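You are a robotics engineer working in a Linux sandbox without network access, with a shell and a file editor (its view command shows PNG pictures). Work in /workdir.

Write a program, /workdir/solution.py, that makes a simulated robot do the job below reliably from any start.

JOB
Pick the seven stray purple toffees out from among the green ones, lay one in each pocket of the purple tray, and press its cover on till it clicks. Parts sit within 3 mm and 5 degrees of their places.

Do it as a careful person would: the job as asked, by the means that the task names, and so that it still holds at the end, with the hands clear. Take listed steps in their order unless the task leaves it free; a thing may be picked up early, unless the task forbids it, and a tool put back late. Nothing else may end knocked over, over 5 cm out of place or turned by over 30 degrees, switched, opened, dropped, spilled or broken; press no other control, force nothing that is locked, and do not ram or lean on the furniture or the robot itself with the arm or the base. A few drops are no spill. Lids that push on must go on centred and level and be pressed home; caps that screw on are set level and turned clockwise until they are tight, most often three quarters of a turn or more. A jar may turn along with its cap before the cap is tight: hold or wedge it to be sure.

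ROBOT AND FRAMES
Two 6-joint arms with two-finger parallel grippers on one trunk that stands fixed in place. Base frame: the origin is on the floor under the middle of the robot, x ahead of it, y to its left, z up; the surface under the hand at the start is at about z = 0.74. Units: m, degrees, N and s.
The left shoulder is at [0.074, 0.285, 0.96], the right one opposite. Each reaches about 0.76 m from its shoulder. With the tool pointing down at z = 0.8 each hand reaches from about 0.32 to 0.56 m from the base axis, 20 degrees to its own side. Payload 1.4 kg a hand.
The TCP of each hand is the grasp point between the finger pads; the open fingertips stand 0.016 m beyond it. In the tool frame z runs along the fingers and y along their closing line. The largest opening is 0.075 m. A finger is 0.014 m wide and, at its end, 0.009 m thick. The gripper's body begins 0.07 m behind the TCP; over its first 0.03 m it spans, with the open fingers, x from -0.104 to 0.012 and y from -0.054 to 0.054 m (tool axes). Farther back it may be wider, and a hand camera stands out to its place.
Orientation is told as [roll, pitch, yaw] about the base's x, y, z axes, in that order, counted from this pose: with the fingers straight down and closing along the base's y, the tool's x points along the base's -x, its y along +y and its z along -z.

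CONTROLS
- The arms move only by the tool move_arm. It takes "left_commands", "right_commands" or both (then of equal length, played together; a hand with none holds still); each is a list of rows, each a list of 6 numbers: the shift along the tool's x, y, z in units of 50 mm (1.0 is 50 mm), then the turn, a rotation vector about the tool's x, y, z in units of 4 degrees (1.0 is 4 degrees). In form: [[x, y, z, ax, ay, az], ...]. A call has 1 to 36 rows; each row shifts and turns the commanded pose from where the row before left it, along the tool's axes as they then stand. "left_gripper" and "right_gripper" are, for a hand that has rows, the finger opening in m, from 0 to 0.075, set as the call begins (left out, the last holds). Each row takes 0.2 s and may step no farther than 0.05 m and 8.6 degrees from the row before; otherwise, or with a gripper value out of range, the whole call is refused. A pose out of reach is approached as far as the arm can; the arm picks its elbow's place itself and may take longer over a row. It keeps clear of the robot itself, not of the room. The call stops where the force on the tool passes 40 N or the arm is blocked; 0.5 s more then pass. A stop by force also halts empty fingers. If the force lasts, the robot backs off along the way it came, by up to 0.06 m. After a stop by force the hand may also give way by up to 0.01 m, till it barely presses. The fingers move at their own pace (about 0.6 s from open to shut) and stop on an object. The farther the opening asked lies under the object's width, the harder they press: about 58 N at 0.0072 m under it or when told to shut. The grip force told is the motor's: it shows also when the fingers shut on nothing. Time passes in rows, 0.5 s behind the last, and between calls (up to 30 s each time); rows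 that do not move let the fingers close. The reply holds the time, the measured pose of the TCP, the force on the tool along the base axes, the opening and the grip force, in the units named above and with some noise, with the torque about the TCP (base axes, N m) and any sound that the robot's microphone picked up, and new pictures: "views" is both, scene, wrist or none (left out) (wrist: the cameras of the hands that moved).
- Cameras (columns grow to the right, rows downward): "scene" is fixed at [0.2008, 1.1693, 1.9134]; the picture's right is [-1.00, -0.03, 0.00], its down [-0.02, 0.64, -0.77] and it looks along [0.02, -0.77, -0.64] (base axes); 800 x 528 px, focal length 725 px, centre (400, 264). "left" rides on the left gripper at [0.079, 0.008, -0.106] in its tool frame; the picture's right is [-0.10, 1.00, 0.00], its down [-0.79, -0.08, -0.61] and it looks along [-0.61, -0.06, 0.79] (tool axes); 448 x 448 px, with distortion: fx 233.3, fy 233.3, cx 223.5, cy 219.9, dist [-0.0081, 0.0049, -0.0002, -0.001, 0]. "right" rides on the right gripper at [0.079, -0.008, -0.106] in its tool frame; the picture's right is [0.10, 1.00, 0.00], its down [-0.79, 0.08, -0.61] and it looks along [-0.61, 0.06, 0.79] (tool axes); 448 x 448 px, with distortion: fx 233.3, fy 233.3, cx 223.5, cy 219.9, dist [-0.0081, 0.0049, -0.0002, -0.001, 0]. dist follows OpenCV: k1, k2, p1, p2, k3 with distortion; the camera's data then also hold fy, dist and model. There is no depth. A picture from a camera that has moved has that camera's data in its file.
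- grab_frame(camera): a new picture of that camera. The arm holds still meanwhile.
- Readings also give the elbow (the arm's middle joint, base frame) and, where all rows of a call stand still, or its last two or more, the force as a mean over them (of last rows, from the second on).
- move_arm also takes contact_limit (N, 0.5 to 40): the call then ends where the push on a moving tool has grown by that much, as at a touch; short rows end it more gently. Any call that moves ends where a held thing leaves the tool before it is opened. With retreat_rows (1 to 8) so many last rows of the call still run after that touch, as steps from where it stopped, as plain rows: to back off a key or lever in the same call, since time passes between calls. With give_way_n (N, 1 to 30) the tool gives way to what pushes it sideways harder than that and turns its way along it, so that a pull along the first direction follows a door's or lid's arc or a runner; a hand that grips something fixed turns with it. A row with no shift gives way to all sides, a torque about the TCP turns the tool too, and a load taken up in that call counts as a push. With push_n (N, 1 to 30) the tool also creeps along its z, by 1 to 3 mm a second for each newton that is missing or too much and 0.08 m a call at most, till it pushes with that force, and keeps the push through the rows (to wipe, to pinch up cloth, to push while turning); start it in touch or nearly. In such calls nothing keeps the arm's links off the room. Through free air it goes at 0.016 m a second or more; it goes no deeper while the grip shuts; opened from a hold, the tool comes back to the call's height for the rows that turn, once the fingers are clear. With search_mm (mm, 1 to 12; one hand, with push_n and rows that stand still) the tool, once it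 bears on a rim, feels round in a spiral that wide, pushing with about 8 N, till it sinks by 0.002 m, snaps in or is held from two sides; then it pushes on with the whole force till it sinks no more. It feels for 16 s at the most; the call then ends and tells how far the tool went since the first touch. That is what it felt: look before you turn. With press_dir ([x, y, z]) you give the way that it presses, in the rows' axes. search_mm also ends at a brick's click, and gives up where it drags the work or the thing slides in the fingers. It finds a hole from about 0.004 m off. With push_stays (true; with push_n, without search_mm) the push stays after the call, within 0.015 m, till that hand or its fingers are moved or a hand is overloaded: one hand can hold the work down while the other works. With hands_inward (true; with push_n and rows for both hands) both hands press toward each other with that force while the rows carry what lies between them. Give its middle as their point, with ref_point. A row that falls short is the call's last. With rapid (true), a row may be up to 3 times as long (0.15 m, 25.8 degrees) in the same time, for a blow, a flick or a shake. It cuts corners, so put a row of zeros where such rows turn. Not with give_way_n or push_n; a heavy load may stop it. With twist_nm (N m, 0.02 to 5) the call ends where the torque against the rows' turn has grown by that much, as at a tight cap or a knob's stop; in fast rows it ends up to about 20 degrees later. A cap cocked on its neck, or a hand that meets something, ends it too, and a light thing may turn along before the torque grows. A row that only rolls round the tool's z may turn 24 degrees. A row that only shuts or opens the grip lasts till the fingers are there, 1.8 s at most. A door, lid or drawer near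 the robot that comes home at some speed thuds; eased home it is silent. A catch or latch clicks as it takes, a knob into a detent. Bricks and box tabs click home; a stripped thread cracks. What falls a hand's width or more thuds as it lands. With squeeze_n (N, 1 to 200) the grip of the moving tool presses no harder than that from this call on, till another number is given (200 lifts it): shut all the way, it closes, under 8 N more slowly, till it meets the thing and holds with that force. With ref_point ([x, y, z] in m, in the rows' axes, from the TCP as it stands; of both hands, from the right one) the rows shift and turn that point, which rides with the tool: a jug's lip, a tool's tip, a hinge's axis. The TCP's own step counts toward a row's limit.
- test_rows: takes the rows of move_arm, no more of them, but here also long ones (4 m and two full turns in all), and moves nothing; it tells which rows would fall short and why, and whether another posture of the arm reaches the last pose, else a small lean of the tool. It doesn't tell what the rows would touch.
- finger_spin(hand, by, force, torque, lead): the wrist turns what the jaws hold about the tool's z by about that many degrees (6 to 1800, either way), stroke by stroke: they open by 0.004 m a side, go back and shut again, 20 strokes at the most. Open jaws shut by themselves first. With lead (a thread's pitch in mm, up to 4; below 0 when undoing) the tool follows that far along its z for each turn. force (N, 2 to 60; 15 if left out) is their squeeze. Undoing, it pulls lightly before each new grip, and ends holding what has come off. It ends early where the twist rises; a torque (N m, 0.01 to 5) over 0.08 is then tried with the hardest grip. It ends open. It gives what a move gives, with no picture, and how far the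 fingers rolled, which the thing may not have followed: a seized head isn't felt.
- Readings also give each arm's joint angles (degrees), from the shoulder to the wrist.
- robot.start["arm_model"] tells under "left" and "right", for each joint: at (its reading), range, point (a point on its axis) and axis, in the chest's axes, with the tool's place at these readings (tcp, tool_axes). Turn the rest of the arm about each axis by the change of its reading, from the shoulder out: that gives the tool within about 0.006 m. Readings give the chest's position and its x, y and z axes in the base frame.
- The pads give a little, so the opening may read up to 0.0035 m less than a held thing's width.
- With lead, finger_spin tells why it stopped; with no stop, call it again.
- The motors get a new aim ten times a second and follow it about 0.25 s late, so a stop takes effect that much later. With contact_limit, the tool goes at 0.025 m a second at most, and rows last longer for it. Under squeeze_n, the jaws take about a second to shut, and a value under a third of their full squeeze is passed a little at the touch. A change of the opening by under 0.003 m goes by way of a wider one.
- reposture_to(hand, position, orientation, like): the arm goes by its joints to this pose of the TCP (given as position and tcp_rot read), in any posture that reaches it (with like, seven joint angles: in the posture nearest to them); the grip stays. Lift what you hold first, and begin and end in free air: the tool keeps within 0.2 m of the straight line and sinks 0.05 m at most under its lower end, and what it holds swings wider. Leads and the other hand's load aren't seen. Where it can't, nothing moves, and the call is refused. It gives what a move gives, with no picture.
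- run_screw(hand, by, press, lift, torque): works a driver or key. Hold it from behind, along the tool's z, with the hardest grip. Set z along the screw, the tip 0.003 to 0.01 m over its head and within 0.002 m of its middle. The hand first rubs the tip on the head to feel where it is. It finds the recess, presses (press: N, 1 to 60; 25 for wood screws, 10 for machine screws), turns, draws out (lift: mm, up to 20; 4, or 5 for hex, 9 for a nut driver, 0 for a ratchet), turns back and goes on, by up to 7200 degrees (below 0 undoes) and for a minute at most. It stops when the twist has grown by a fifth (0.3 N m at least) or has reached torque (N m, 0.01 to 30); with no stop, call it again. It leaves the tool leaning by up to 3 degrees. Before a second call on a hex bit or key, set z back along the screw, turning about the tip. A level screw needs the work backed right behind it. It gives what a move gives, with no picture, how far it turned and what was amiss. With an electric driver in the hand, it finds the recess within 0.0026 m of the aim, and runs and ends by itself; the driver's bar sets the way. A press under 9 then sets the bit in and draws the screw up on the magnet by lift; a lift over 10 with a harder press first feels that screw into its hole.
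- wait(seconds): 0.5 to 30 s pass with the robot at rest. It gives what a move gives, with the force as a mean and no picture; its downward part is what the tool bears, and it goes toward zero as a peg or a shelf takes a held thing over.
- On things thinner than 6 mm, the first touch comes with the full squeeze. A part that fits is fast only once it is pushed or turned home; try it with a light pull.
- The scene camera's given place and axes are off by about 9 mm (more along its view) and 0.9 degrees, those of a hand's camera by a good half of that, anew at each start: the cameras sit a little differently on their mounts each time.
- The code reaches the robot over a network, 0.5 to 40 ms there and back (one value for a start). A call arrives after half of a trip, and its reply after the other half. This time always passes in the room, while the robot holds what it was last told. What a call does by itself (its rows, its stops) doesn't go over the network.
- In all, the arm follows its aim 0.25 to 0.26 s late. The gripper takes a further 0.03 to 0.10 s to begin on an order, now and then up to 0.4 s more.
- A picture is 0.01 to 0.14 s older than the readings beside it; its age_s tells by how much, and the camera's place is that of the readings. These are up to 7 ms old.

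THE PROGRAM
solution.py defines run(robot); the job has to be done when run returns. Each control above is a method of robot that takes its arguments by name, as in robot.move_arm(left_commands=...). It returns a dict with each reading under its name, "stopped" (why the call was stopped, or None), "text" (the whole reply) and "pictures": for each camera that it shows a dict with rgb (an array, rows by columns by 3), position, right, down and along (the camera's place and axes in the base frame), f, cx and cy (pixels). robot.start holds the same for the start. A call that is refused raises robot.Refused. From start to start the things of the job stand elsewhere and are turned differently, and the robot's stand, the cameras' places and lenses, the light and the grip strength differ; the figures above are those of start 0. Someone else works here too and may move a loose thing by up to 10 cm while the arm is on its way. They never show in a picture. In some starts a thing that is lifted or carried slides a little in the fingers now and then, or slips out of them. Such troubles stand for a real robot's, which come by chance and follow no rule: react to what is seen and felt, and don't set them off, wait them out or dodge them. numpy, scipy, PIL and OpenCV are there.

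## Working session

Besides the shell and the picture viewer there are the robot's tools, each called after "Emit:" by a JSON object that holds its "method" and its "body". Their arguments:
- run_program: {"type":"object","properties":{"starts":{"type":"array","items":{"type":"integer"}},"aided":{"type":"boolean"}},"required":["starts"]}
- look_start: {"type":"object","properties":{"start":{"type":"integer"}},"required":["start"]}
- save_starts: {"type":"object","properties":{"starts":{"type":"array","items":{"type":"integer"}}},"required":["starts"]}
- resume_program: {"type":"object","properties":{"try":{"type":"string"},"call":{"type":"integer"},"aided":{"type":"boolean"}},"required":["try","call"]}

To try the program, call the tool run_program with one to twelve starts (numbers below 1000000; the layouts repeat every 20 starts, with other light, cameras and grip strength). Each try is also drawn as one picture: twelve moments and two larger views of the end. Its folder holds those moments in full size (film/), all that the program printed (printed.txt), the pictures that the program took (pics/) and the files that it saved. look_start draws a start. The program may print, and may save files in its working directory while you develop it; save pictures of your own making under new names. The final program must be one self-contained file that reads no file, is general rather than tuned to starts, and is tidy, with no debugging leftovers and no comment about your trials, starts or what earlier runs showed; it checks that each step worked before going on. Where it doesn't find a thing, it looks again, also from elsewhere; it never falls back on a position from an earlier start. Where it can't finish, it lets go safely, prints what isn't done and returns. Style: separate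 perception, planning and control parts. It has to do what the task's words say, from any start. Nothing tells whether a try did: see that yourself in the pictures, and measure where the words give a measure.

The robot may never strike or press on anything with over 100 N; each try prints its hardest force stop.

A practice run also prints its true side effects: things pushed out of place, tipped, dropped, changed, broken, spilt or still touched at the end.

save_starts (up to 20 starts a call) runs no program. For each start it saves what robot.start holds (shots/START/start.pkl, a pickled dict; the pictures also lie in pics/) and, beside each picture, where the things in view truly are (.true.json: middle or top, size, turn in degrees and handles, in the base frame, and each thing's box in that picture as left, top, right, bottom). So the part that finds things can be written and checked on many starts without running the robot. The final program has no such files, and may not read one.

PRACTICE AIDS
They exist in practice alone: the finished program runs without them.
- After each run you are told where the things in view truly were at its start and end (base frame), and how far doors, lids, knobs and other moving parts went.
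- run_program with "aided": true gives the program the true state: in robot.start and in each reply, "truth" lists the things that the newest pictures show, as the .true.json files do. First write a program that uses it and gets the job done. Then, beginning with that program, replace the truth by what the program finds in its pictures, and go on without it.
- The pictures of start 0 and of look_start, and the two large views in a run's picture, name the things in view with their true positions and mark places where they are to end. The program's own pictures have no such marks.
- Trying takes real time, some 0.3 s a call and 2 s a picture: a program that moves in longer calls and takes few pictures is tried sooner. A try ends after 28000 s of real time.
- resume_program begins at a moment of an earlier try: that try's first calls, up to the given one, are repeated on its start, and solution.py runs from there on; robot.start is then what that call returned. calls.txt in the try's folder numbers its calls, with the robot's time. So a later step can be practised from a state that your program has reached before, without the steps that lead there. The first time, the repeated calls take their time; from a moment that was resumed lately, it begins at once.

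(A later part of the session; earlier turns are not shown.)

```bash
cd /workdir; cat dev/p2.py
```

```text
# ------------------------------------------------------------------ planning

LIFT = 64 * MM              # takes a toffee from the bin's floor over its rim
TIP_ABOVE_BASE = 3.5 * MM   # how far the fingertips stay above a toffee's underside
RELEASE_OPENING, SLIDING_OPENING = 37 * MM, 12 * MM
HOOK_SLACK = 11 * MM        # how far short of an edge the fingers come down to draw it
LONGEST_DRAW = 37 * MM      # how far the tray or the bin may be drawn out from under the plate

# The tool's pose in the thing's frame as it grips, and as it comes down, which is tilted next to a wall.
Grip = namedtuple("Grip", "tool entry opening cost")
Move = namedtuple("Move", "cost toffee grip place")
Draw = namedtuple("Draw", "tool shift")


class Kinematics:
    """The arm's joints as the robot describes them."""

    def __init__(self, start, side):
        model = start["arm_model"][side]
        self.used = [i for i, axis in enumerate(model["axis"]) if np.any(axis)]
        chest = pose(np.array(start["chest axes"]).T, start["chest position"])
        self.at = np.array(model["at"])[self.used] * DEG
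        self.limits = np.array(model["range"])[self.used] * DEG + (3 * DEG, -3 * DEG)
        self.limits[2, 0] = max(self.limits[2, 0], 25 * DEG)
        self.points = transform(chest, np.array(model["point"])[self.used])
        axes = np.array(model["axis"])[self.used] @ chest[:3, :3].T
        self.axes = axes / np.linalg.norm(axes, axis=1)[:, None]
        self.tool = chest @ pose(orthonormal(np.array(model["tool_axes"]).T), model["tcp"])

    def bearing(self, pos):
        return np.arctan2(pos[1] - self.points[0, 1], pos[0] - self.points[0, 0])

    def distance(self, pos):
        return np.linalg.norm(pos[:2] - self.points[0, :2])

    def forward(self, joints):
        frame, points, axes = np.eye(4), [], []
        for turn, point, axis in zip(rotation(self.axes * (joints - self.at)[:, None]), self.points, self.axes):
            points.append(transform(frame, point))
            axes.append(frame[:3, :3] @ axis)
            frame = frame @ pose(turn, point - turn @ point)
        frame = frame @ self.tool
        return frame, np.vstack([np.cross(axes, frame[:3, 3] - points).T, np.transpose(axes)])

    def solve(self, goal):
        """Joint angles that reach the goal with some room to spare, or None."""
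        bearing = self.bearing(goal[:3, 3])
        roll = wrap(bearing - yaw_of(goal @ pose(FINGERS_DOWN)))
        if abs(roll) > np.abs(self.limits[5]).max() + 15 * DEG:
            return None
        joints = np.array([bearing * np.sign(self.axes[0, 2]), 0.6, 1.7, 0.9, np.pi / 2,
                           roll * np.sign(self.axes[5] @ self.tool[:3, 2])])
        weight = np.array([1, 1, 1, 0.2, 0.2, 0.2])
        for _ in range(14):
            joints = np.clip(joints, *self.limits.T)
            frame, jac = self.forward(joints)
            error, jac = weight * gap(frame, goal), jac * weight[:, None]
            if np.linalg.norm(error) < 2e-5:
                return joints
            step = np.linalg.solve(jac.T @ jac + 1e-5 * np.eye(6), jac.T @ error)
            joints = joints + step * min(1, 0.5 / np.abs(step).max())
        return None


def body_points(tool, opening):
    """The outer corners of the gripper and its camera."""
    jaw = opening / 2 / MM
    corners = ((7, jaw + 18, 0), (12, max(jaw + 26, 35), -70), (-60, max(jaw + 26, 45), -70), (-104, 36, -70),
               (29, 10, -90), (95, 15, -100))
    return transform(tool, np.array([(x, side * y, z) for side in (-1, 1) for x, y, z in corners]) * MM)


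def clears_plate(tool, opening):
    """Whether the hand keeps clear of the robot's own plate, with some room for steering."""
    corners = body_points(tool, opening)
    return not np.any((corners[:, 0] < PLATE_X + 7 * MM) & (corners[:, 2] < PLATE_Z + 4 * MM))


def grip_on(heading, lean, tip_height, along=0.0):
    """The tool's pose in a thing's frame, along being towards the side away from the camera.

    tip_height is how far the fingers' lowest corner stays above the thing's origin.
    """
    drop = FINGER_REACH * np.cos(lean) + FINGER_HALF_WIDTH * abs(np.sin(lean))
    offset = along - 10 * MM * np.sin(lean)
    return tool_pose((offset * np.cos(heading), offset * np.sin(heading), tip_height + drop), heading, lean)


FINGER_EDGES = np.array([(x, y, z) for first, last, thickness, z in FINGER_STEPS
                         for x in np.linspace(first, last, (last - first) // 7 + 1) for y in (0, thickness)]) * MM


def finger_points(tool, opening):
    """Points on the fingers' lower edges."""
    one = FINGER_EDGES + (0, opening / 2, 0)
    return transform(tool, np.vstack([one, one * (1, -1, 1)]))


def entries(heading, lean, along):
    """One grip on a toffee with all the ways to come down to it: narrower, or tilted sideways about the fingertips."""
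    tool = grip_on(heading * DEG, lean * DEG, TIP_ABOVE_BASE - TOFFEE_HALF[2], along * MM)
    pivot = pose(pos=(0, 0, FINGER_REACH - 5 * MM))
    cost = 0.2 * abs(lean + 8) + 0.3 * max(lean - 8, 0) + 0.15 * abs(along)
    grips = []
    for tilt, (opening, tightness) in product((0, 5, -5, 9, -9, 14, -14), ((42, 0), (38, 2), (35.5, 5))):
        entry = tool @ pivot @ pose(rotation([tilt * DEG, 0, 0])) @ inverse(pivot)
        lowest = finger_points(entry, opening * MM)[:, 2].min() + TOFFEE_HALF[2]
        entry = shifted(entry, z=max(2 * MM - lowest, 0)) if tilt else tool
        grips.append(Grip(tool, entry, opening * MM, cost + tightness + 0.35 * abs(tilt) + (tilt != 0)))
    return grips


GRIPS = [entries(*choice) for choice in product((90, -90), (-10, -5, -15, 0, 8, 16, 24), (0, -5, 5, -10, 10, -15, 15))]
GRIP_FINGERS = np.array([[finger_points(grip.entry, grip.opening) for grip in row] for row in GRIPS])
GRIP_COSTS = np.array([[grip.cost for grip in row] for row in GRIPS])


def ranked_grips(toffee, surroundings, wanted_room=5 * MM):
    """Grips whose fingers fit between walls and neighbours, best first. A neighbour gives way to a light touch."""
    fingers = transform(toffee, GRIP_FINGERS)
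    wall, neighbour = surroundings.from_walls(fingers), surroundings.from_toffees(fingers) + 2 * MM
    costs = GRIP_COSTS + (2 * np.maximum(wanted_room - wall, 0) + 1.5 * np.maximum(wanted_room - neighbour, 0)) / MM
    costs[np.minimum(wall, neighbour) < 0.5 * MM] = np.inf
    grips = [row[cost.argmin()]._replace(cost=cost.min()) for row, cost in zip(GRIPS, costs) if cost.min() < np.inf]
    return sorted((grip for grip in grips if surroundings.clears_stand(body_points(toffee @ grip.entry, grip.opening))),
                  key=lambda grip: grip.cost)


def can_take(hand, toffee, grip):
    return hand.can_work_at(toffee @ grip.entry, grip.opening) and (
        grip.entry is grip.tool or hand.can_work_at(toffee @ grip.tool, 35 * MM))


def can_grip(hand, toffee):
    """Whether the hand could grip the toffee if it lay alone."""
    return any(can_take(hand, toffee, row[0]) for row in GRIPS)


def sight_cost(hand, tool):
    """Grows as the hand's camera nears the plate's edge."""
    return 0.6 * max(8 * MM - hand.past_plate(tool), 0) / MM


def plan_move(hand, toffee, grips, places, has_room=lambda tool: True):
    """The cheapest way to take the toffee to one of the places, which are given as (cost, pose); or None."""
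    grips = [grip for grip in grips if can_take(hand, toffee, grip)]
    moves = [Move(grip.cost + cost + sight_cost(hand, way @ grip.tool), toffee, grip, way)
             for grip, (cost, place) in product(grips, places) for way in both_ways(place)]
    for move in sorted(moves, key=lambda move: move.cost):
        tool = move.place @ move.grip.tool
        if has_room(tool) and hand.can_work_at(tool, RELEASE_OPENING):
            return move
    return None


def best_place(hand, tool, places, opening):
    """The cheapest of the places, turned either way, that the hand can take its load to; or None."""
    ways = [(cost + sight_cost(hand, way @ tool), way) for cost, place in places for way in both_ways(place)]
    for _, way in sorted(ways, key=lambda pair: pair[0]):
        if hand.reaches(way @ tool, opening) and hand.past_plate(way @ tool) > -10 * MM:
            return way
    return None


TOFFEE_FOOT = with_z(np.vstack([rectangle_points(TOFFEE_HALF[:2], 6 * MM, 1 * MM)[0], [(0, 0), (0, 0.015), (0, -0.015)]]))


def clear_places(surroundings, taker, takers_bin, pockets):
    """Places in the bin, in its frame, from which the taker can bring a toffee to a pocket; as (cost, pose)."""
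    points = np.vstack([TOFFEE_FOOT, with_z(rectangle_points(np.array([30, 14]) * MM, 7 * MM, 0)[0])])
    spots = np.array(list(product(range(-110, 111, 5), range(-85, 91, 5), (0,)))) * MM
    scored = []
    for yaw in np.arange(0, 180, 15) * DEG:
        place = flat_pose(0, 0, LYING_Z - TABLE_Z, yaw)
        rooms = surroundings.room(transform(surroundings.bin, transform(place, points) + spots[:, None]))
        for spot, room in zip(spots[rooms > 0], rooms[rooms > 0]):
            scored.append((min(room, 12 * MM) - 0.03 * taker.arm.distance(transform(takers_bin, spot)), shifted(place, *spot)))
    tried, places = [], []
    for _, place in sorted(scored, key=lambda pair: -pair[0]):
        if len(tried) < 14 and all(apart(place, other) > 25 * MM or abs(wrap(yaw_of(place) - yaw_of(other), np.pi)) > 40 * DEG
                                   for other in tried):
            tried.append(place)
            grips = ranked_grips(surroundings.bin @ place, surroundings, 8 * MM)[:12]
            moves = [plan_move(taker, shifted(takers_bin @ place, x, y), grips, pockets) for x, y in ((-0.008, 0), (0.008, 0.008))]
            if None not in moves:
                places.append((max(move.cost for move in moves), place))
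    return places


def presses_on(hand, toffee):
    """The poses in which the hand can set its fingertips on the toffee's back."""
    presses = [toffee @ grip_on(heading * DEG, lean * DEG, TOFFEE_HALF[2])
               for lean, heading in product((-10, 0, 10, 20), (0, 180, 90, -90))]
    return [press for press in presses if hand.reaches(press, SLIDING_OPENING) and hand.reaches(shifted(press, z=LIFT), SLIDING_OPENING)]


def plan_slide(hand, surroundings, grippers):
    """A press on a toffee and a shift to where one of the grippers can take it well; or None."""
    def has_room(press):
        return (surroundings.from_walls(finger_points(press, SLIDING_OPENING)) > 1 * MM
                and surroundings.clears_stand(body_points(press, SLIDING_OPENING)))

    toffee, shifts = surroundings.toffee, []
    foot = transform(toffee, TOFFEE_FOOT)
    for shift in np.array(list(product(range(-42, 43, 7), range(-42, 43, 7), (0,)))) * MM:
        swept = foot + shift * np.array([0.33, 0.66, 1])[:, None, None]
        pushed = -surroundings.from_toffees(swept).min()
        if pushed < 8 * MM and surroundings.from_walls(swept[-1]) > 2 * MM and np.linalg.norm(shift) > 9 * MM:
            shifts.append((0.15 * np.linalg.norm(shift) / MM + max(pushed / MM + 2, 0), *shift[:2]))
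    presses = [press for press in presses_on(hand, toffee)
               if has_room(press) and surroundings.from_toffees(finger_points(press, SLIDING_OPENING)) > -1.5 * MM]
    best, least = None, np.inf
    for cost, x, y in sorted(shifts)[:40]:
        there = shifted(toffee, x, y)
        ends = (press for press in presses if has_room(shifted(press, x, y)) and hand.reaches(shifted(press, x, y), SLIDING_OPENING))
        press = next(ends, None) if cost < least else None
        for grip in [] if press is None else ranked_grips(there, surroundings, 7 * MM)[:25]:
            if cost + grip.cost < least and any(can_take(gripper, shifted(there, x=-4 * MM), grip) for gripper in grippers):
                best, least = Draw(press, np.array([x, y])), cost + grip.cost
    return best


def free_run(frame, half, direction, cover, wanted):
    """How much of the wanted way a thing can be drawn before it meets the cover."""
    border, covers_border = (with_z(rectangle_points(size, 5 * MM, 0)[0]) for size in (half, COVER_HALF[:2]))
    for way in np.arange(0, wanted, MM):
        there = shifted(frame, *direction * way)
        if min(beyond(cover, COVER_HALF[:2], transform(there, border)).min(),
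               beyond(there, half, transform(cover, covers_border)).min()) < 5 * MM:
            return way
    return wanted


def plan_tray_draw(hand, tray, pockets, cover, wanted):
    """The shut fingers in the middle one of these pockets, and the shift with which they draw the tray forward."""
    pocket = min(pockets, key=lambda pocket: abs(pocket[1, 3] - tray[1, 3]) - 0.3 * pocket[0, 3])
    pocket = max(both_ways(pocket), key=lambda way: way[0, 1])
    forward = pocket[:2, 1]
    way = free_run(tray, TRAY_HALF, forward, cover, wanted)
    tool = pocket @ grip_on(90 * DEG, 0, 3 * MM - TOFFEE_HALF[2], POCKET_HALF[1] - FINGER_HALF_WIDTH - HOOK_SLACK)
    return Draw(tool, forward * (way + HOOK_SLACK)) if way > 4 * MM and hand.can_work_at(tool, 0) else None


def plan_bin_draw(hand, bin_pose, cover, wanted):
    """The shut fingers inside the bin's far wall, and the shift with which they draw it forward."""
    forward = bin_pose[:2, 1]
    way = free_run(bin_pose, BIN_HALF, forward, cover, wanted)
    for x, lean, heading in product((0, 0.03, -0.03), (0, 10, 20), (0, 180)):
        spot = bin_pose @ pose(pos=(x, BIN_HALF[1] - BIN_WALL - FINGER_STEPS[1][2] * MM - HOOK_SLACK, 0))
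        tool = spot @ grip_on(heading * DEG, lean * DEG, 28 * MM, -10 * MM)
        if way > 4 * MM and hand.can_work_at(tool, 0, 40 * MM) and hand.reaches(shifted(tool, *forward * (way + 2 * HOOK_SLACK)), 0):
            return Draw(tool, forward * (way + HOOK_SLACK))
    return None


def plan_pinch(hand, toffee):
    """The tool's pose in a seated toffee's frame with the fingertips beside it, just over the deck; or None."""
    over_deck = DECK_H - POCKET_FLOOR_H - TOFFEE_HALF[2] + 1 * MM
    for lean, along in ((-5, 0), (-10, 0), (0, 0), (-15, 0), (-15, 6), (8, 0), (-15, 12)):
        for heading in (90, -90):
            tool = grip_on(heading * DEG, lean * DEG, over_deck, along * MM)
            if hand.can_work_at(toffee @ tool, RELEASE_OPENING, 30 * MM) and hand.past_plate(toffee @ tool) > 3 * MM:
                return tool
    return None


def viewpoint(hand, target, distance, turns=(0, 25, 50, -25, 75, -50), leans=(0, 10, 20, 30), rise=0.4):
    """A pose that shows the target clear of the fingers and of the plate, or None.

    turns are from the arm's own direction, in degrees like the leans; rise is the
    tangent of the angle by which the target lies above the picture's middle.
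    """
    ray = np.array([0, -rise, 1]) / np.hypot(rise, 1)
    bearing = hand.arm.bearing(target)
    for turn, lean, farther in product(turns, leans, (0, 0.015, 0.03)):
        tool = tool_pose((0, 0, 0), bearing + np.sign(bearing) * turn * DEG, lean * DEG)
        tool[:3, 3] = target - transform(tool @ hand.eye.mount, ray * (distance + farther))
        camera = (tool @ hand.eye.mount)[:3, 3]
        past_plate = camera[0] + (target[0] - 0.035 - camera[0]) * (camera[2] - PLATE_Z) / (camera[2] - target[2])
        if past_plate > PLATE_X and tool[2, 3] > target[2] + 0.074 and hand.reaches(tool, 42 * MM):
            return tool
    return None


def plan_cover_grip(hand, cover, tray):
    """A grip on the handle, across it or else over its ends, and the cover's place to go with it."""
    home = shifted(tray, z=COVER_HOME_H)
    for headings, opening in (((90, -90), 34 * MM), ((0, 180), 66 * MM)):
        for lean, heading in product((-8, 0, 6, 12, 18, 24, 30), headings):
            tool = grip_on(heading * DEG, lean * DEG, 2 * COVER_HALF[2] + 4 * MM)
            if hand.can_work_at(cover @ tool, opening, 40 * MM) and best_place(hand, tool, [(0, home)], opening) is not None:
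                return Grip(tool, tool, opening, 0)
    return None


# ------------------------------------------------------------------- control

STILL = [0.0] * 6


class Setback(Exception):
    """A step didn't work; the job is taken up again from a new look."""


@dataclass
class Load:
    """What a hand carries."""

    tool: np.ndarray        # the tool's pose in the thing's frame
    taken_at: np.ndarray    # the tool's pose when it gripped
    first_print: np.ndarray = None      # a toffee's print as it looked then


@dataclass
class Seated:
    """A toffee in a pocket."""

    pose: np.ndarray        # in the tray's frame
    first_print: np.ndarray


class Hand:
    """Moves one arm, in poses as its eye believes them to be."""

    def __init__(self, robot, side):
        self.robot, self.side = robot, side
        self.arm = Kinematics(robot.start, side)
        self.reply = robot.start
        self.command = self.reading()
        self.eye = Eye(inverse(self.reading()) @ View(robot.start["pictures"][side]).pose)
        self.interrupted = False
        self.sounds = []
        self.load = None

    def read(self, name):
        return self.reply[self.side + "_" + name]

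    def reading(self):
        turn = Rotation.from_euler("xyz", self.read("tcp_rot"), degrees=True).as_matrix()
        return pose(turn @ FINGERS_DOWN, self.read("position"))

    def pose(self):
        reading = self.reading()
        return moved(reading, self.eye.offset(self.arm.bearing(reading[:3, 3])))

    def holds(self):
        return self.read("width") > 8 * MM and self.read("grasp_force") > 4

    def as_read(self, goal):
        return moved(goal, -self.eye.offset(self.arm.bearing(goal[:3, 3])))

    def reaches(self, goal, opening):
        command = self.as_read(goal)
        return clears_plate(command, opening) and self.arm.solve(command) is not None

    def past_plate(self, goal):
        """How far the camera would stand out beyond the plate's edge; behind it, the plate hides the work."""
        return (goal @ self.eye.mount)[0, 3] - PLATE_X

    def can_work_at(self, goal, opening, lift=LIFT):
        return self.past_plate(goal) > -3 * MM and self.reaches(goal, opening) and self.reaches(shifted(goal, z=lift), opening)

    def send(self, rows, **options):
        self.reply = self.robot.move_arm(**{self.side + "_commands": rows}, **options)
        self.sounds.append(str(self.reply.get("heard", "")))

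    def play(self, path, opening=None, rest=0, look=True, **options):
        """Run through the commanded poses, wait for the soft arm to stop swinging, then take a picture."""
        rows = []
        for before, after in zip([self.command] + path, path):
            step = inverse(before) @ after
            rows.append(np.r_[step[:3, 3] / 0.05, rotvec(step[:3, :3]) / (4 * DEG)].tolist())
        if opening is not None:
            options[self.side + "_gripper"] = float(np.clip(opening, 0, FULL_OPENING))
        self.send(rows + [STILL] * rest, **options)
        self.interrupted = bool(self.reply["stopped"]) or any("out of reach" in key for key in self.reply)
        if self.interrupted:
            self.command = self.reading()
        elif path:
            self.command = path[-1]
        for _ in range(5):
            before = self.reading()
            self.send([STILL], views="wrist" if look else "none")
            if np.linalg.norm(gap(before, self.reading())[:3]) < 0.7 * MM:
                break
        if look:
            reading = self.reading()
            self.eye.take(self.reply["pictures"][self.side], reading, self.arm.bearing(reading[:3, 3]))

    def straight(self, command, step=0.035, **options):
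        way = gap(self.command, command)
        count = int(max(np.linalg.norm(way[:3]) / step, np.linalg.norm(way[3:]) / (7 * DEG))) + 1
        path = [moved(self.command, way * (i + 1) / count) for i in range(count)]
        self.follow(path, **options)

    def follow(self, path, **options):
        while len(path) > 30:
            self.play(path[:30], **dict(options, look=False))
            if self.interrupted:
                return self.play([], **dict(options, rest=1))
            path = path[30:]
        self.play(path, **options)

    def go(self, goal, **options):
        self.straight(self.as_read(goal), **options)

    def nudge(self, six, **options):
        """Move the command by so much, which also works off the joints' friction."""
        self.straight(moved(self.command, np.asarray(six, float)), **options)

    def rise(self, height, **options):
        self.straight(pose(self.command[:3, :3], self.command[:3, 3] * (1, 1, 0)
                           + (0, 0, self.reading()[2, 3] + height)), step=0.02, **options)

    def draw(self, shift):
        """Move so far on the level against a friction that holds the soft arm back, then ease off."""
        def trailing():
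            return gap(self.reading(), self.command)[:2]

        at_first, goal = trailing(), self.reading()[:2, 3] + shift
        for _ in range(6):
            rest = goal - self.reading()[:2, 3]
            if rest @ shift < 1.5 * MM * np.linalg.norm(shift) or np.linalg.norm(trailing() - at_first) > 25 * MM:
                break
            self.nudge(np.r_[rest, 0, 0, 0, 0], step=0.005, look=False)
        self.nudge(np.r_[at_first - trailing(), 0, 0, 0, 0], step=0.005, look=False)

    def grip(self, opening, rest=3, **options):
        self.play([], opening=opening, rest=rest, **options)

    def swing(self, goal, **options):
        """Go by the joints, which keeps clear of their limits, and never dip below the ends."""
        command = self.as_read(goal)
        first = np.array(self.read("joint angles"))[self.arm.used] * DEG
        last = self.arm.solve(command)
        if last is None:
            return self.straight(command, **options)
        lowest = min(self.command[2, 3], command[2, 3])
        fine = [self.arm.forward(first + (last - first) * share)[0] for share in np.linspace(0, 1, 21)]
        ways = np.array([gap(a, b) for a, b in zip(fine, fine[1:])])
        count = int(20 * max(np.linalg.norm(ways[:, :3], axis=1).max() / 0.033,
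                             np.linalg.norm(ways[:, 3:], axis=1).max() / (7 * DEG))) + 1
        path = [self.arm.forward(first + (last - first) * i / count)[0] for i in range(count)]
        path = [shifted(frame, z=max(lowest - frame[2, 3], 0)) for frame in path] + [command]
        start = gap(self.command, path[1])
        near = np.linalg.norm(start[:3]) < 0.048 and np.linalg.norm(start[3:]) < 8.3 * DEG
        self.follow(path[1:] if near else [moved(self.command, start / 2)] + path[1:], **options)

    def steer(self, aim, good_enough, tries=7):
        """Nudge towards the pose that aim() reads from the newest picture; True once it is there."""
        trailing = gap(self.reading(), self.command)[:3]
        for attempt in range(tries + 1):
            goal = aim()
            error = gap(self.pose(), goal)
            dbg('steer', error / ([MM] * 3 + [DEG] * 3))
            if good_enough(inverse(goal) @ self.pose()):
                return True
            held_back = np.linalg.norm(gap(self.reading(), self.command)[:3] - trailing) > 12 * MM
            if attempt == tries or held_back or (attempt > 1 and self.interrupted):
                return False
            self.nudge(error * (1 if np.linalg.norm(error[:3]) > 4 * MM else 0.8), step=0.008)
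```

```bash
cd /workdir; sed -n 1,330p dev/p3.py
```

```text
def within(x, y, z, turn):
    """A test for steer: the tool is no farther off than this along and about its own axes."""
    return lambda off: (np.abs(off[:3, 3]) < (x, y, z)).all() and np.linalg.norm(rotvec(off[:3, :3])) < turn


def check(condition, what):
    if not condition:
        raise Setback(what)


def need(found, what):
    check(found is not None, what)
    return found


class Job:
    """The steps of the job, each checked before the next."""

    LEFT_ENTRY = tool_pose((0.32, 0.15, 0.95), -30 * DEG, 10 * DEG)
    PARKED = {"left": tool_pose((0.28, 0.40, 0.98), 0), "right": tool_pose((0.32, -0.38, 0.95), 0)}
    TRAY_LOOKOUTS = [(0.28, -0.33), (0.31, -0.52), (0.3, -0.15), (0.45, -0.35), (0.33, 0.0), (0.45, -0.55)]
    LOOKOUTS = list(product((0.27, 0.42), (-0.55, -0.4, -0.25, -0.1, 0.05, 0.17)))
    COVER_LOOKOUTS = [(0.52, -0.3), (0.5, -0.5), (0.4, -0.3), (0.5, -0.12), (0.3, -0.35), (0.35, -0.55), (0.35, 0.0)]

    def __init__(self, robot):
        self.left, self.right = Hand(robot, "left"), Hand(robot, "right")
        self.active = self.left
        self.tray = None
        self.empty = set()      # the numbers of the pockets that were seen to be empty
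        self.seated = {}        # the toffees in the pockets, by their numbers
        self.bins = {}          # the bin's pose as each hand saw it last
        self.tray_drawn, self.bin_drawn = 0.0, False
        self.loose = []         # the other purple toffees; their poses, like the next ones, are in the bin's frame
        self.tried = []         # a toffee's pose for each turn that it has had
        self.failed = []        # the poses of the tool in which grips failed

    # The hands

    def work_with(self, hand):
        """Get the other hand out of the way and this one ready."""
        if hand is not self.active:
            if self.active is self.left and self.left.pose()[2, 3] < 0.93:
                self.left.swing(self.LEFT_ENTRY, look=False)
            self.active.swing(self.PARKED[self.active.side], look=False)
            self.active = hand
            if hand is self.left:
                hand.swing(self.LEFT_ENTRY, look=False)
        if not hand.eye.calibrated:
            self.calibrate(hand)
        return hand

    def calibrate(self, hand):
        """Find the fingertips against the bare table until two pictures agree."""
        inwards = 1 if hand is self.right else -1
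        mounts = []
        for y, yaw, lean in ((0.2, 0, 20), (0.25, 10, 25), (0.15, 20, 20), (0.3, -15, 15), (0.1, 25, 25), (0.2, 35, 30),
                             (0.35, 0, 10), (0.3, -30, 20)):
            hand.swing(tool_pose((0.44, -inwards * y, 0.94), inwards * yaw * DEG, lean * DEG), opening=FULL_OPENING)
            mount = find_fingertips(hand.eye.view, hand.eye.mount, hand.read("width"))
            dbg('mount', None if mount is None else mount[:3, 3] / MM)
            if mount is None:
                continue
            for earlier in mounts:
                if np.linalg.norm(gap(earlier, mount)[:3]) < 1.2 * MM:
                    hand.eye.mount, hand.eye.calibrated = moved(earlier, gap(earlier, mount) / 2), True
                    return
            mounts.append(mount)
        raise Setback(f"the {hand.side} fingertips don't show clearly")

    def check_hold(self, hand):
        """Make sure that the load is still there, and note how it sits in the fingers now."""
        check(hand.holds(), "the load slipped out")
        if hand.past_plate(hand.pose()) > -5 * MM:
            load, guess = hand.load, hand.pose() @ inverse(hand.load.tool)
            thing = follow_held_cover(hand.eye, guess) if load.first_print is None else follow_held_toffee(hand.eye, guess, load.first_print)
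            load.tool = inverse(need(thing, "the load has shifted")) @ hand.pose()

    def release(self, hand):
        hand.grip(hand.read("width") + 6.5 * MM, look=False)
        hand.load = None
        hand.rise(LIFT, look=False)

    def set_down(self, hand, tool):
        """Lower the load from above this pose of the tool until it lies, and let go."""
        hand.go(shifted(tool, z=20 * MM), look=False)
        hand.nudge(gap(hand.pose(), shifted(tool, z=-1 * MM)), step=0.008, look=False)
        self.release(hand)

    def recover(self, setback):
        """Put back what is held, and get the hand up out of the way."""
        print("Trying again:", setback)
        hand = self.active
        if hand.holds() and hand.load is not None:
            hand.rise(max(hand.load.taken_at[2, 3] + LIFT - hand.pose()[2, 3], 0), look=False)
            hand.swing(shifted(hand.load.taken_at, z=LIFT), look=False)
            self.set_down(hand, hand.load.taken_at)
        elif hand.holds():
            self.release(hand)
        hand.load = None
        if hand.pose()[2, 3] < 0.82:
            hand.rise(0.835 - hand.pose()[2, 3], look=False)

    # Looking

    def look_at(self, hand, target, distance, **options):
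        """Take a picture of the target; False if there is no pose for it."""
        tool = viewpoint(self.work_with(hand), np.asarray(target), distance, **options)
        if tool is not None:
            hand.swing(tool, opening=None if hand.load else 4 * MM)
        return tool is not None

    def locate_tray(self):
        last_seen = [] if self.tray is None else [self.tray[:2, 3]]
        for x, y in last_seen + self.TRAY_LOOKOUTS:
            if self.look_at(self.right, (x, y, TABLE_Z), 0.3, leans=(-15, -5, 5, 15, 25)):
                tray = find_tray(self.right.eye, (x, y), 0.2)
                if tray is not None:
                    self.tray = tray
                    return
        raise Setback("the tray is not to be seen")

    def follow_seated(self, number):
        """Bring a seated toffee's pose up to date by the newest picture; False if it doesn't show."""
        seated = self.seated[number]
        toffee = follow_seated_toffee(self.right.eye, self.tray @ seated.pose, seated.first_print)
        if toffee is not None:
            seated.pose = inverse(self.tray) @ toffee
            dbg('OFFSET', number, self.off_centre(number) / [MM, MM, DEG])
        return toffee is not None

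    def judge_pocket(self, number):
        """Note what the newest picture shows in the pocket; False if that is unclear."""
        pocket, eye = self.tray @ SEATS[number], self.right.eye
        if is_bare(eye, pocket):
            self.empty.add(number)
            self.seated.pop(number, None)
            return True
        self.empty.discard(number)
        toffee = None if number in self.seated else find_seated_toffee(eye, pocket)
        if toffee is not None:
            self.seated[number] = Seated(inverse(self.tray) @ toffee, wrapper_print(eye, toffee))
        return number in self.seated and self.follow_seated(number)

    def inspect_tray(self):
        """Look into every pocket, from elsewhere too if one is unclear. Returns the toffees that lie loose on the tray."""
        if self.tray is None:
            self.locate_tray()
        unclear = list(range(len(SEATS)))
        for attempt, leans in enumerate(((-15, -10, -5, 0, 10), (-20, -15, -5, 5), (-5, 5, 15), (10, 20, 0))):
            target = self.tray @ SEATS[unclear[attempt % len(unclear)]] if len(unclear) < len(SEATS) else self.tray
            check(self.look_at(self.right, target[:3, 3], 0.245, leans=leans, rise=0.4), "the tray is out of reach")
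            tray = follow_tray(self.right.eye, self.tray)
            if tray is None:
                self.locate_tray()
                continue
            self.tray = tray
            unclear = [number for number in unclear if not self.judge_pocket(number)]
            dbg('POCKETS', sorted(self.empty), sorted(self.seated), unclear)
            if not unclear:
                break
        seated = [self.tray @ toffee.pose for toffee in self.seated.values()]
        return [toffee for toffee in find_toffees(self.right.eye, self.tray[:3, 3], 0.13, TABLE_Z + DECK_H + 4 * MM)
                if all(apart(toffee, other) > 15 * MM or toffee[2, 3] > other[2, 3] + 11 * MM for other in seated)]

    def pockets(self):
        """The empty pockets as (cost, pose). Those nearest the plate come first, since fewer grips suit them."""
        poses = sorted((self.tray @ SEATS[number] for number in self.empty), key=lambda pocket: pocket[0, 3])
        return [(80 * (pocket[0, 3] - poses[0][0, 3]), pocket) for pocket in poses]

    def note_toffees(self, found):
        for toffee in found:
            toffee = inverse(self.bins[self.right]) @ toffee
            self.loose = [other for other in self.loose if apart(other, toffee) > 25 * MM] + [toffee]

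    def locate_bin(self):
        """Search for the bin, beginning where it was last seen or else beside the tray."""
        likely = self.bins.get(self.right, shifted(self.tray, 0.06, 0.32))[:2, 3]
        for x, y in [likely - (0, 0.04)] + sorted(self.LOOKOUTS, key=lambda spot: np.linalg.norm(spot - likely))[:8]:
            if self.look_at(self.right, (x, y, LYING_Z), 0.3, rise=0.25):
                found = find_bin(self.right.eye, flat_pose(x, y + 0.04, TABLE_Z, -90 * DEG), 0.15, 40 * DEG, three_walls)
                if found is not None:
                    self.bins[self.right] = found
                    return
        raise Setback("the bin is not to be seen")

    def bin_for(self, hand):
        return self.bins.get(hand, self.bins[self.right])

    def follow_bin(self, hand, reach=50 * MM):
        """Bring the bin's pose up to date by the hand's newest picture; False if too little of it shows."""
        found = find_bin(hand.eye, self.bin_for(hand), reach, 8 * DEG)
        if found is not None:
            self.bins[hand] = found
        return found is not None

    def survey(self, on_tray):
        """Look into the bin, then farther round, until as many loose toffees are known as there are pockets to fill."""
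        def look_over(centre, reach):
            self.note_toffees(toffee for toffee in find_toffees(self.right.eye, centre, reach)
                              if beyond(self.tray, TRAY_HALF, toffee[:3, 3]) > 0)

        self.locate_bin()
        self.loose = []
        self.note_toffees(on_tray)
        middle = self.bins[self.right][:3, 3]
        in_bin = [transform(self.bins[self.right], (x, y, 0))[:2] for x, y in ((-0.07, 0), (0.08, 0.04), (0.08, -0.05))]
        between = (middle[:2] + self.tray[:2, 3]) / 2
        look_over(middle, 0.25)
        for x, y in in_bin + sorted(self.LOOKOUTS, key=lambda spot: np.linalg.norm(spot - between)):
            if len(self.loose) + len(self.seated) >= len(SEATS):
                break
            if self.look_at(self.right, (x, y, LYING_Z), 0.28, rise=0.33):
                look_over(np.array([x, y]), 0.22)
        check(self.loose, "no more purple toffees are to be seen")

    def examine(self, hand, toffee):
        """A close look at a loose toffee and the room round it."""
        check(self.look_at(hand, (self.bin_for(hand) @ toffee)[:3, 3], 0.2, rise=0.36), "a toffee is out of reach")
        if beyond(np.eye(4), BIN_HALF, toffee[:3, 3]) < 0.06:
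            self.follow_bin(hand)
        toffee = self.bin_for(hand) @ toffee
        found = find_toffees(hand.eye, toffee[:3, 3], 45 * MM, toffee[2, 3])
        check(found, "a toffee is gone")
        toffee = flattened(min(found, key=lambda other: apart(other, toffee)))
        return Surroundings(hand.eye, self.bin_for(hand), self.tray, toffee[:3, 3], 0.11, toffee)

    def plan(self, hand, toffee, places, most, **options):
        """Examine the toffee and plan its move, shunning the grips that failed; None if it costs too much."""
        seen = self.examine(hand, toffee)
        failed = [seen.bin @ tool for tool in self.failed if apart(tool, toffee) < 40 * MM]
        grips = [grip._replace(cost=grip.cost + 5 * sum(np.linalg.norm(gap(seen.toffee @ grip.entry, tool)[3:]) < 7 * DEG for tool in failed))
                 for grip in ranked_grips(seen.toffee, seen, (5 + 2 * len(failed)) * MM)]
        move = plan_move(hand, seen.toffee, grips, places, **options)
        dbg('plan', hand.side, len(grips), most, None if move is None else f"cost {move.cost:.1f} grip {move.grip.cost:.1f} w {move.grip.opening} lean {np.arcsin(-move.grip.tool[2, 0]) / DEG:.0f} tilt {rotvec(move.grip.tool[:3, :3].T @ move.grip.entry[:3, :3])[0] / DEG:.0f} wall {seen.from_walls(finger_points(seen.toffee @ move.grip.entry, move.grip.opening)) / MM:.1f} nb {seen.from_toffees(finger_points(seen.toffee @ move.grip.entry, move.grip.opening)) / MM:.1f}")
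        return None if move is None or move.cost > most + 4 * len(failed) else move

    # Making room under the plate

    def draw_tray_out(self):
        """If empty pockets lie so near the plate that the camera can't see into them, draw the tray forward."""
        hand, pockets = self.right, [pocket for _, pocket in self.pockets()]
        if not pockets or pockets[0][0, 3] > PLATE_X + 57 * MM:
            return
        cover, wanted = self.locate_cover(), min(PLATE_X + 70 * MM - pockets[0][0, 3], LONGEST_DRAW)
        draw = plan_tray_draw(hand, self.tray, pockets, cover, min(wanted, LONGEST_DRAW - self.tray_drawn))
        dbg('tray draw', draw and draw.shift / MM)
        if draw is None:
            return
        hook = inverse(self.tray) @ draw.tool

        def aim(height, close=True):
            self.tray = need(follow_tray(hand.eye, self.tray, close), "the tray has moved")
            return shifted(self.tray @ hook, z=height)

        hand.swing(shifted(draw.tool, z=50 * MM), opening=2 * MM)
        hand.go(aim(15 * MM, close=False), step=0.015)
        check(hand.steer(lambda: aim(0), within(4 * MM, 4 * MM, 1.5 * MM, 3 * DEG)), "the fingers don't get into a pocket")
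        self.tray_drawn += np.linalg.norm(draw.shift) - HOOK_SLACK
        hand.draw(draw.shift)
        hand.rise(LIFT, look=False)
        self.tray = shifted(self.tray, *draw.shift * (1 - HOOK_SLACK / np.linalg.norm(draw.shift)))
        self.inspect_tray()

    def draw_bin_out(self):
        """If toffees lie so near the plate that no hand can grip them, draw the bin forward."""
        toffees = [self.bins[self.right] @ toffee for toffee in self.loose if beyond(np.eye(4), BIN_HALF, toffee[:3, 3]) < 0]
        hidden = [toffee[0, 3] for toffee in toffees if toffee[0, 3] < PLATE_X + 65 * MM
                  and not any(can_grip(hand, shifted(toffee, x=-4 * MM)) for hand in (self.right, self.left))]
        if self.bin_drawn or not hidden:
            return
        cover, wanted = self.locate_cover(), min(PLATE_X + 70 * MM - min(hidden), LONGEST_DRAW)
        for hand in (self.right, self.left):
            if plan_bin_draw(hand, self.bin_for(hand), cover, wanted) is not None:
                self.look_into_bin(hand)
                draw = need(plan_bin_draw(hand, self.bins[hand], cover, wanted), "the bin has moved")
                dbg('bin draw', hand.side, draw.shift / MM)
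                hand.swing(shifted(draw.tool, z=50 * MM), opening=2 * MM, look=False)
                hand.go(shifted(draw.tool, z=10 * MM), step=0.01, look=False)
                hand.nudge(gap(hand.pose(), draw.tool), step=0.005, look=False)
                self.bin_drawn = True
                hand.draw(draw.shift)
                hand.rise(50 * MM, look=False)
                self.bins = {hand: shifted(seen, *draw.shift * (1 - HOOK_SLACK / np.linalg.norm(draw.shift)))
                             for hand, seen in self.bins.items()}
                return

    def look_into_bin(self, hand):
        """What the hand sees in the whole bin."""
        middle = transform(self.bin_for(hand), (0.02, 0, LYING_Z - TABLE_Z))
        check(self.look_at(hand, middle, 0.27, rise=0.42) and self.follow_bin(hand, 90 * MM), "the bin has moved")
        return Surroundings(hand.eye, self.bins[hand], self.tray, middle, 0.17)

    # Toffees

    def pick(self, hand, move):
        """Take the toffee and lift it."""
        def aim(tool, height):
            nonlocal toffee
            toffee = flattened(need(follow_toffee(hand.eye, toffee), "a toffee is gone"))
            return shifted(toffee @ tool, z=height)

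        def reach_down(tool):
            if not hand.steer(lambda: aim(tool, 0), within(4 * MM, 2 * slack, 2 * MM, 4 * DEG), tries=3):
                check(gap(toffee @ tool, hand.pose())[2] < 3.5 * MM, "the fingers met something")

        toffee, grip = move.toffee, move.grip
        self.failed.append(inverse(self.bin_for(hand)) @ toffee @ grip.entry)
        slack = (grip.opening - 2 * TOFFEE_HALF[0]) / 4
        lined_up = within(3 * MM, min(slack, 1.8 * MM), 3 * MM, 2.5 * DEG)
        hand.swing(shifted(toffee @ grip.entry, z=LIFT), opening=grip.opening)
        hand.go(aim(grip.entry, 25 * MM), step=0.015)
        check(hand.steer(lambda: aim(grip.entry, 19 * MM), lined_up), "the hand won't settle")
        hand.steer(lambda: aim(grip.entry, 9 * MM), lined_up, tries=3)
        reach_down(grip.entry)
        if grip.entry is not grip.tool:
            hand.grip(34 * MM, rest=1, look=False)
            hand.nudge(gap(hand.pose(), toffee @ grip.tool), step=0.004)
            reach_down(grip.tool)
        hand.grip(0, rest=6, squeeze_n=20)
        check(hand.holds() and abs(hand.read("width") - 2 * TOFFEE_HALF[0]) < 3.5 * MM, "the grip missed")
        toffee = need(follow_toffee(hand.eye, toffee), "the grip missed")
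        hand.load = Load(inverse(toffee) @ hand.pose(), hand.pose(), wrapper_print(hand.eye, toffee))
        dbg('grip', hand.load.tool[:3, 3] / MM, 'planned', grip.tool[:3, 3] / MM)
        hand.rise(LIFT + 4 * MM)
        self.check_hold(hand)
        spot = self.failed.pop()
        self.tried = [other for other in self.tried if apart(other, spot) > 40 * MM]
```

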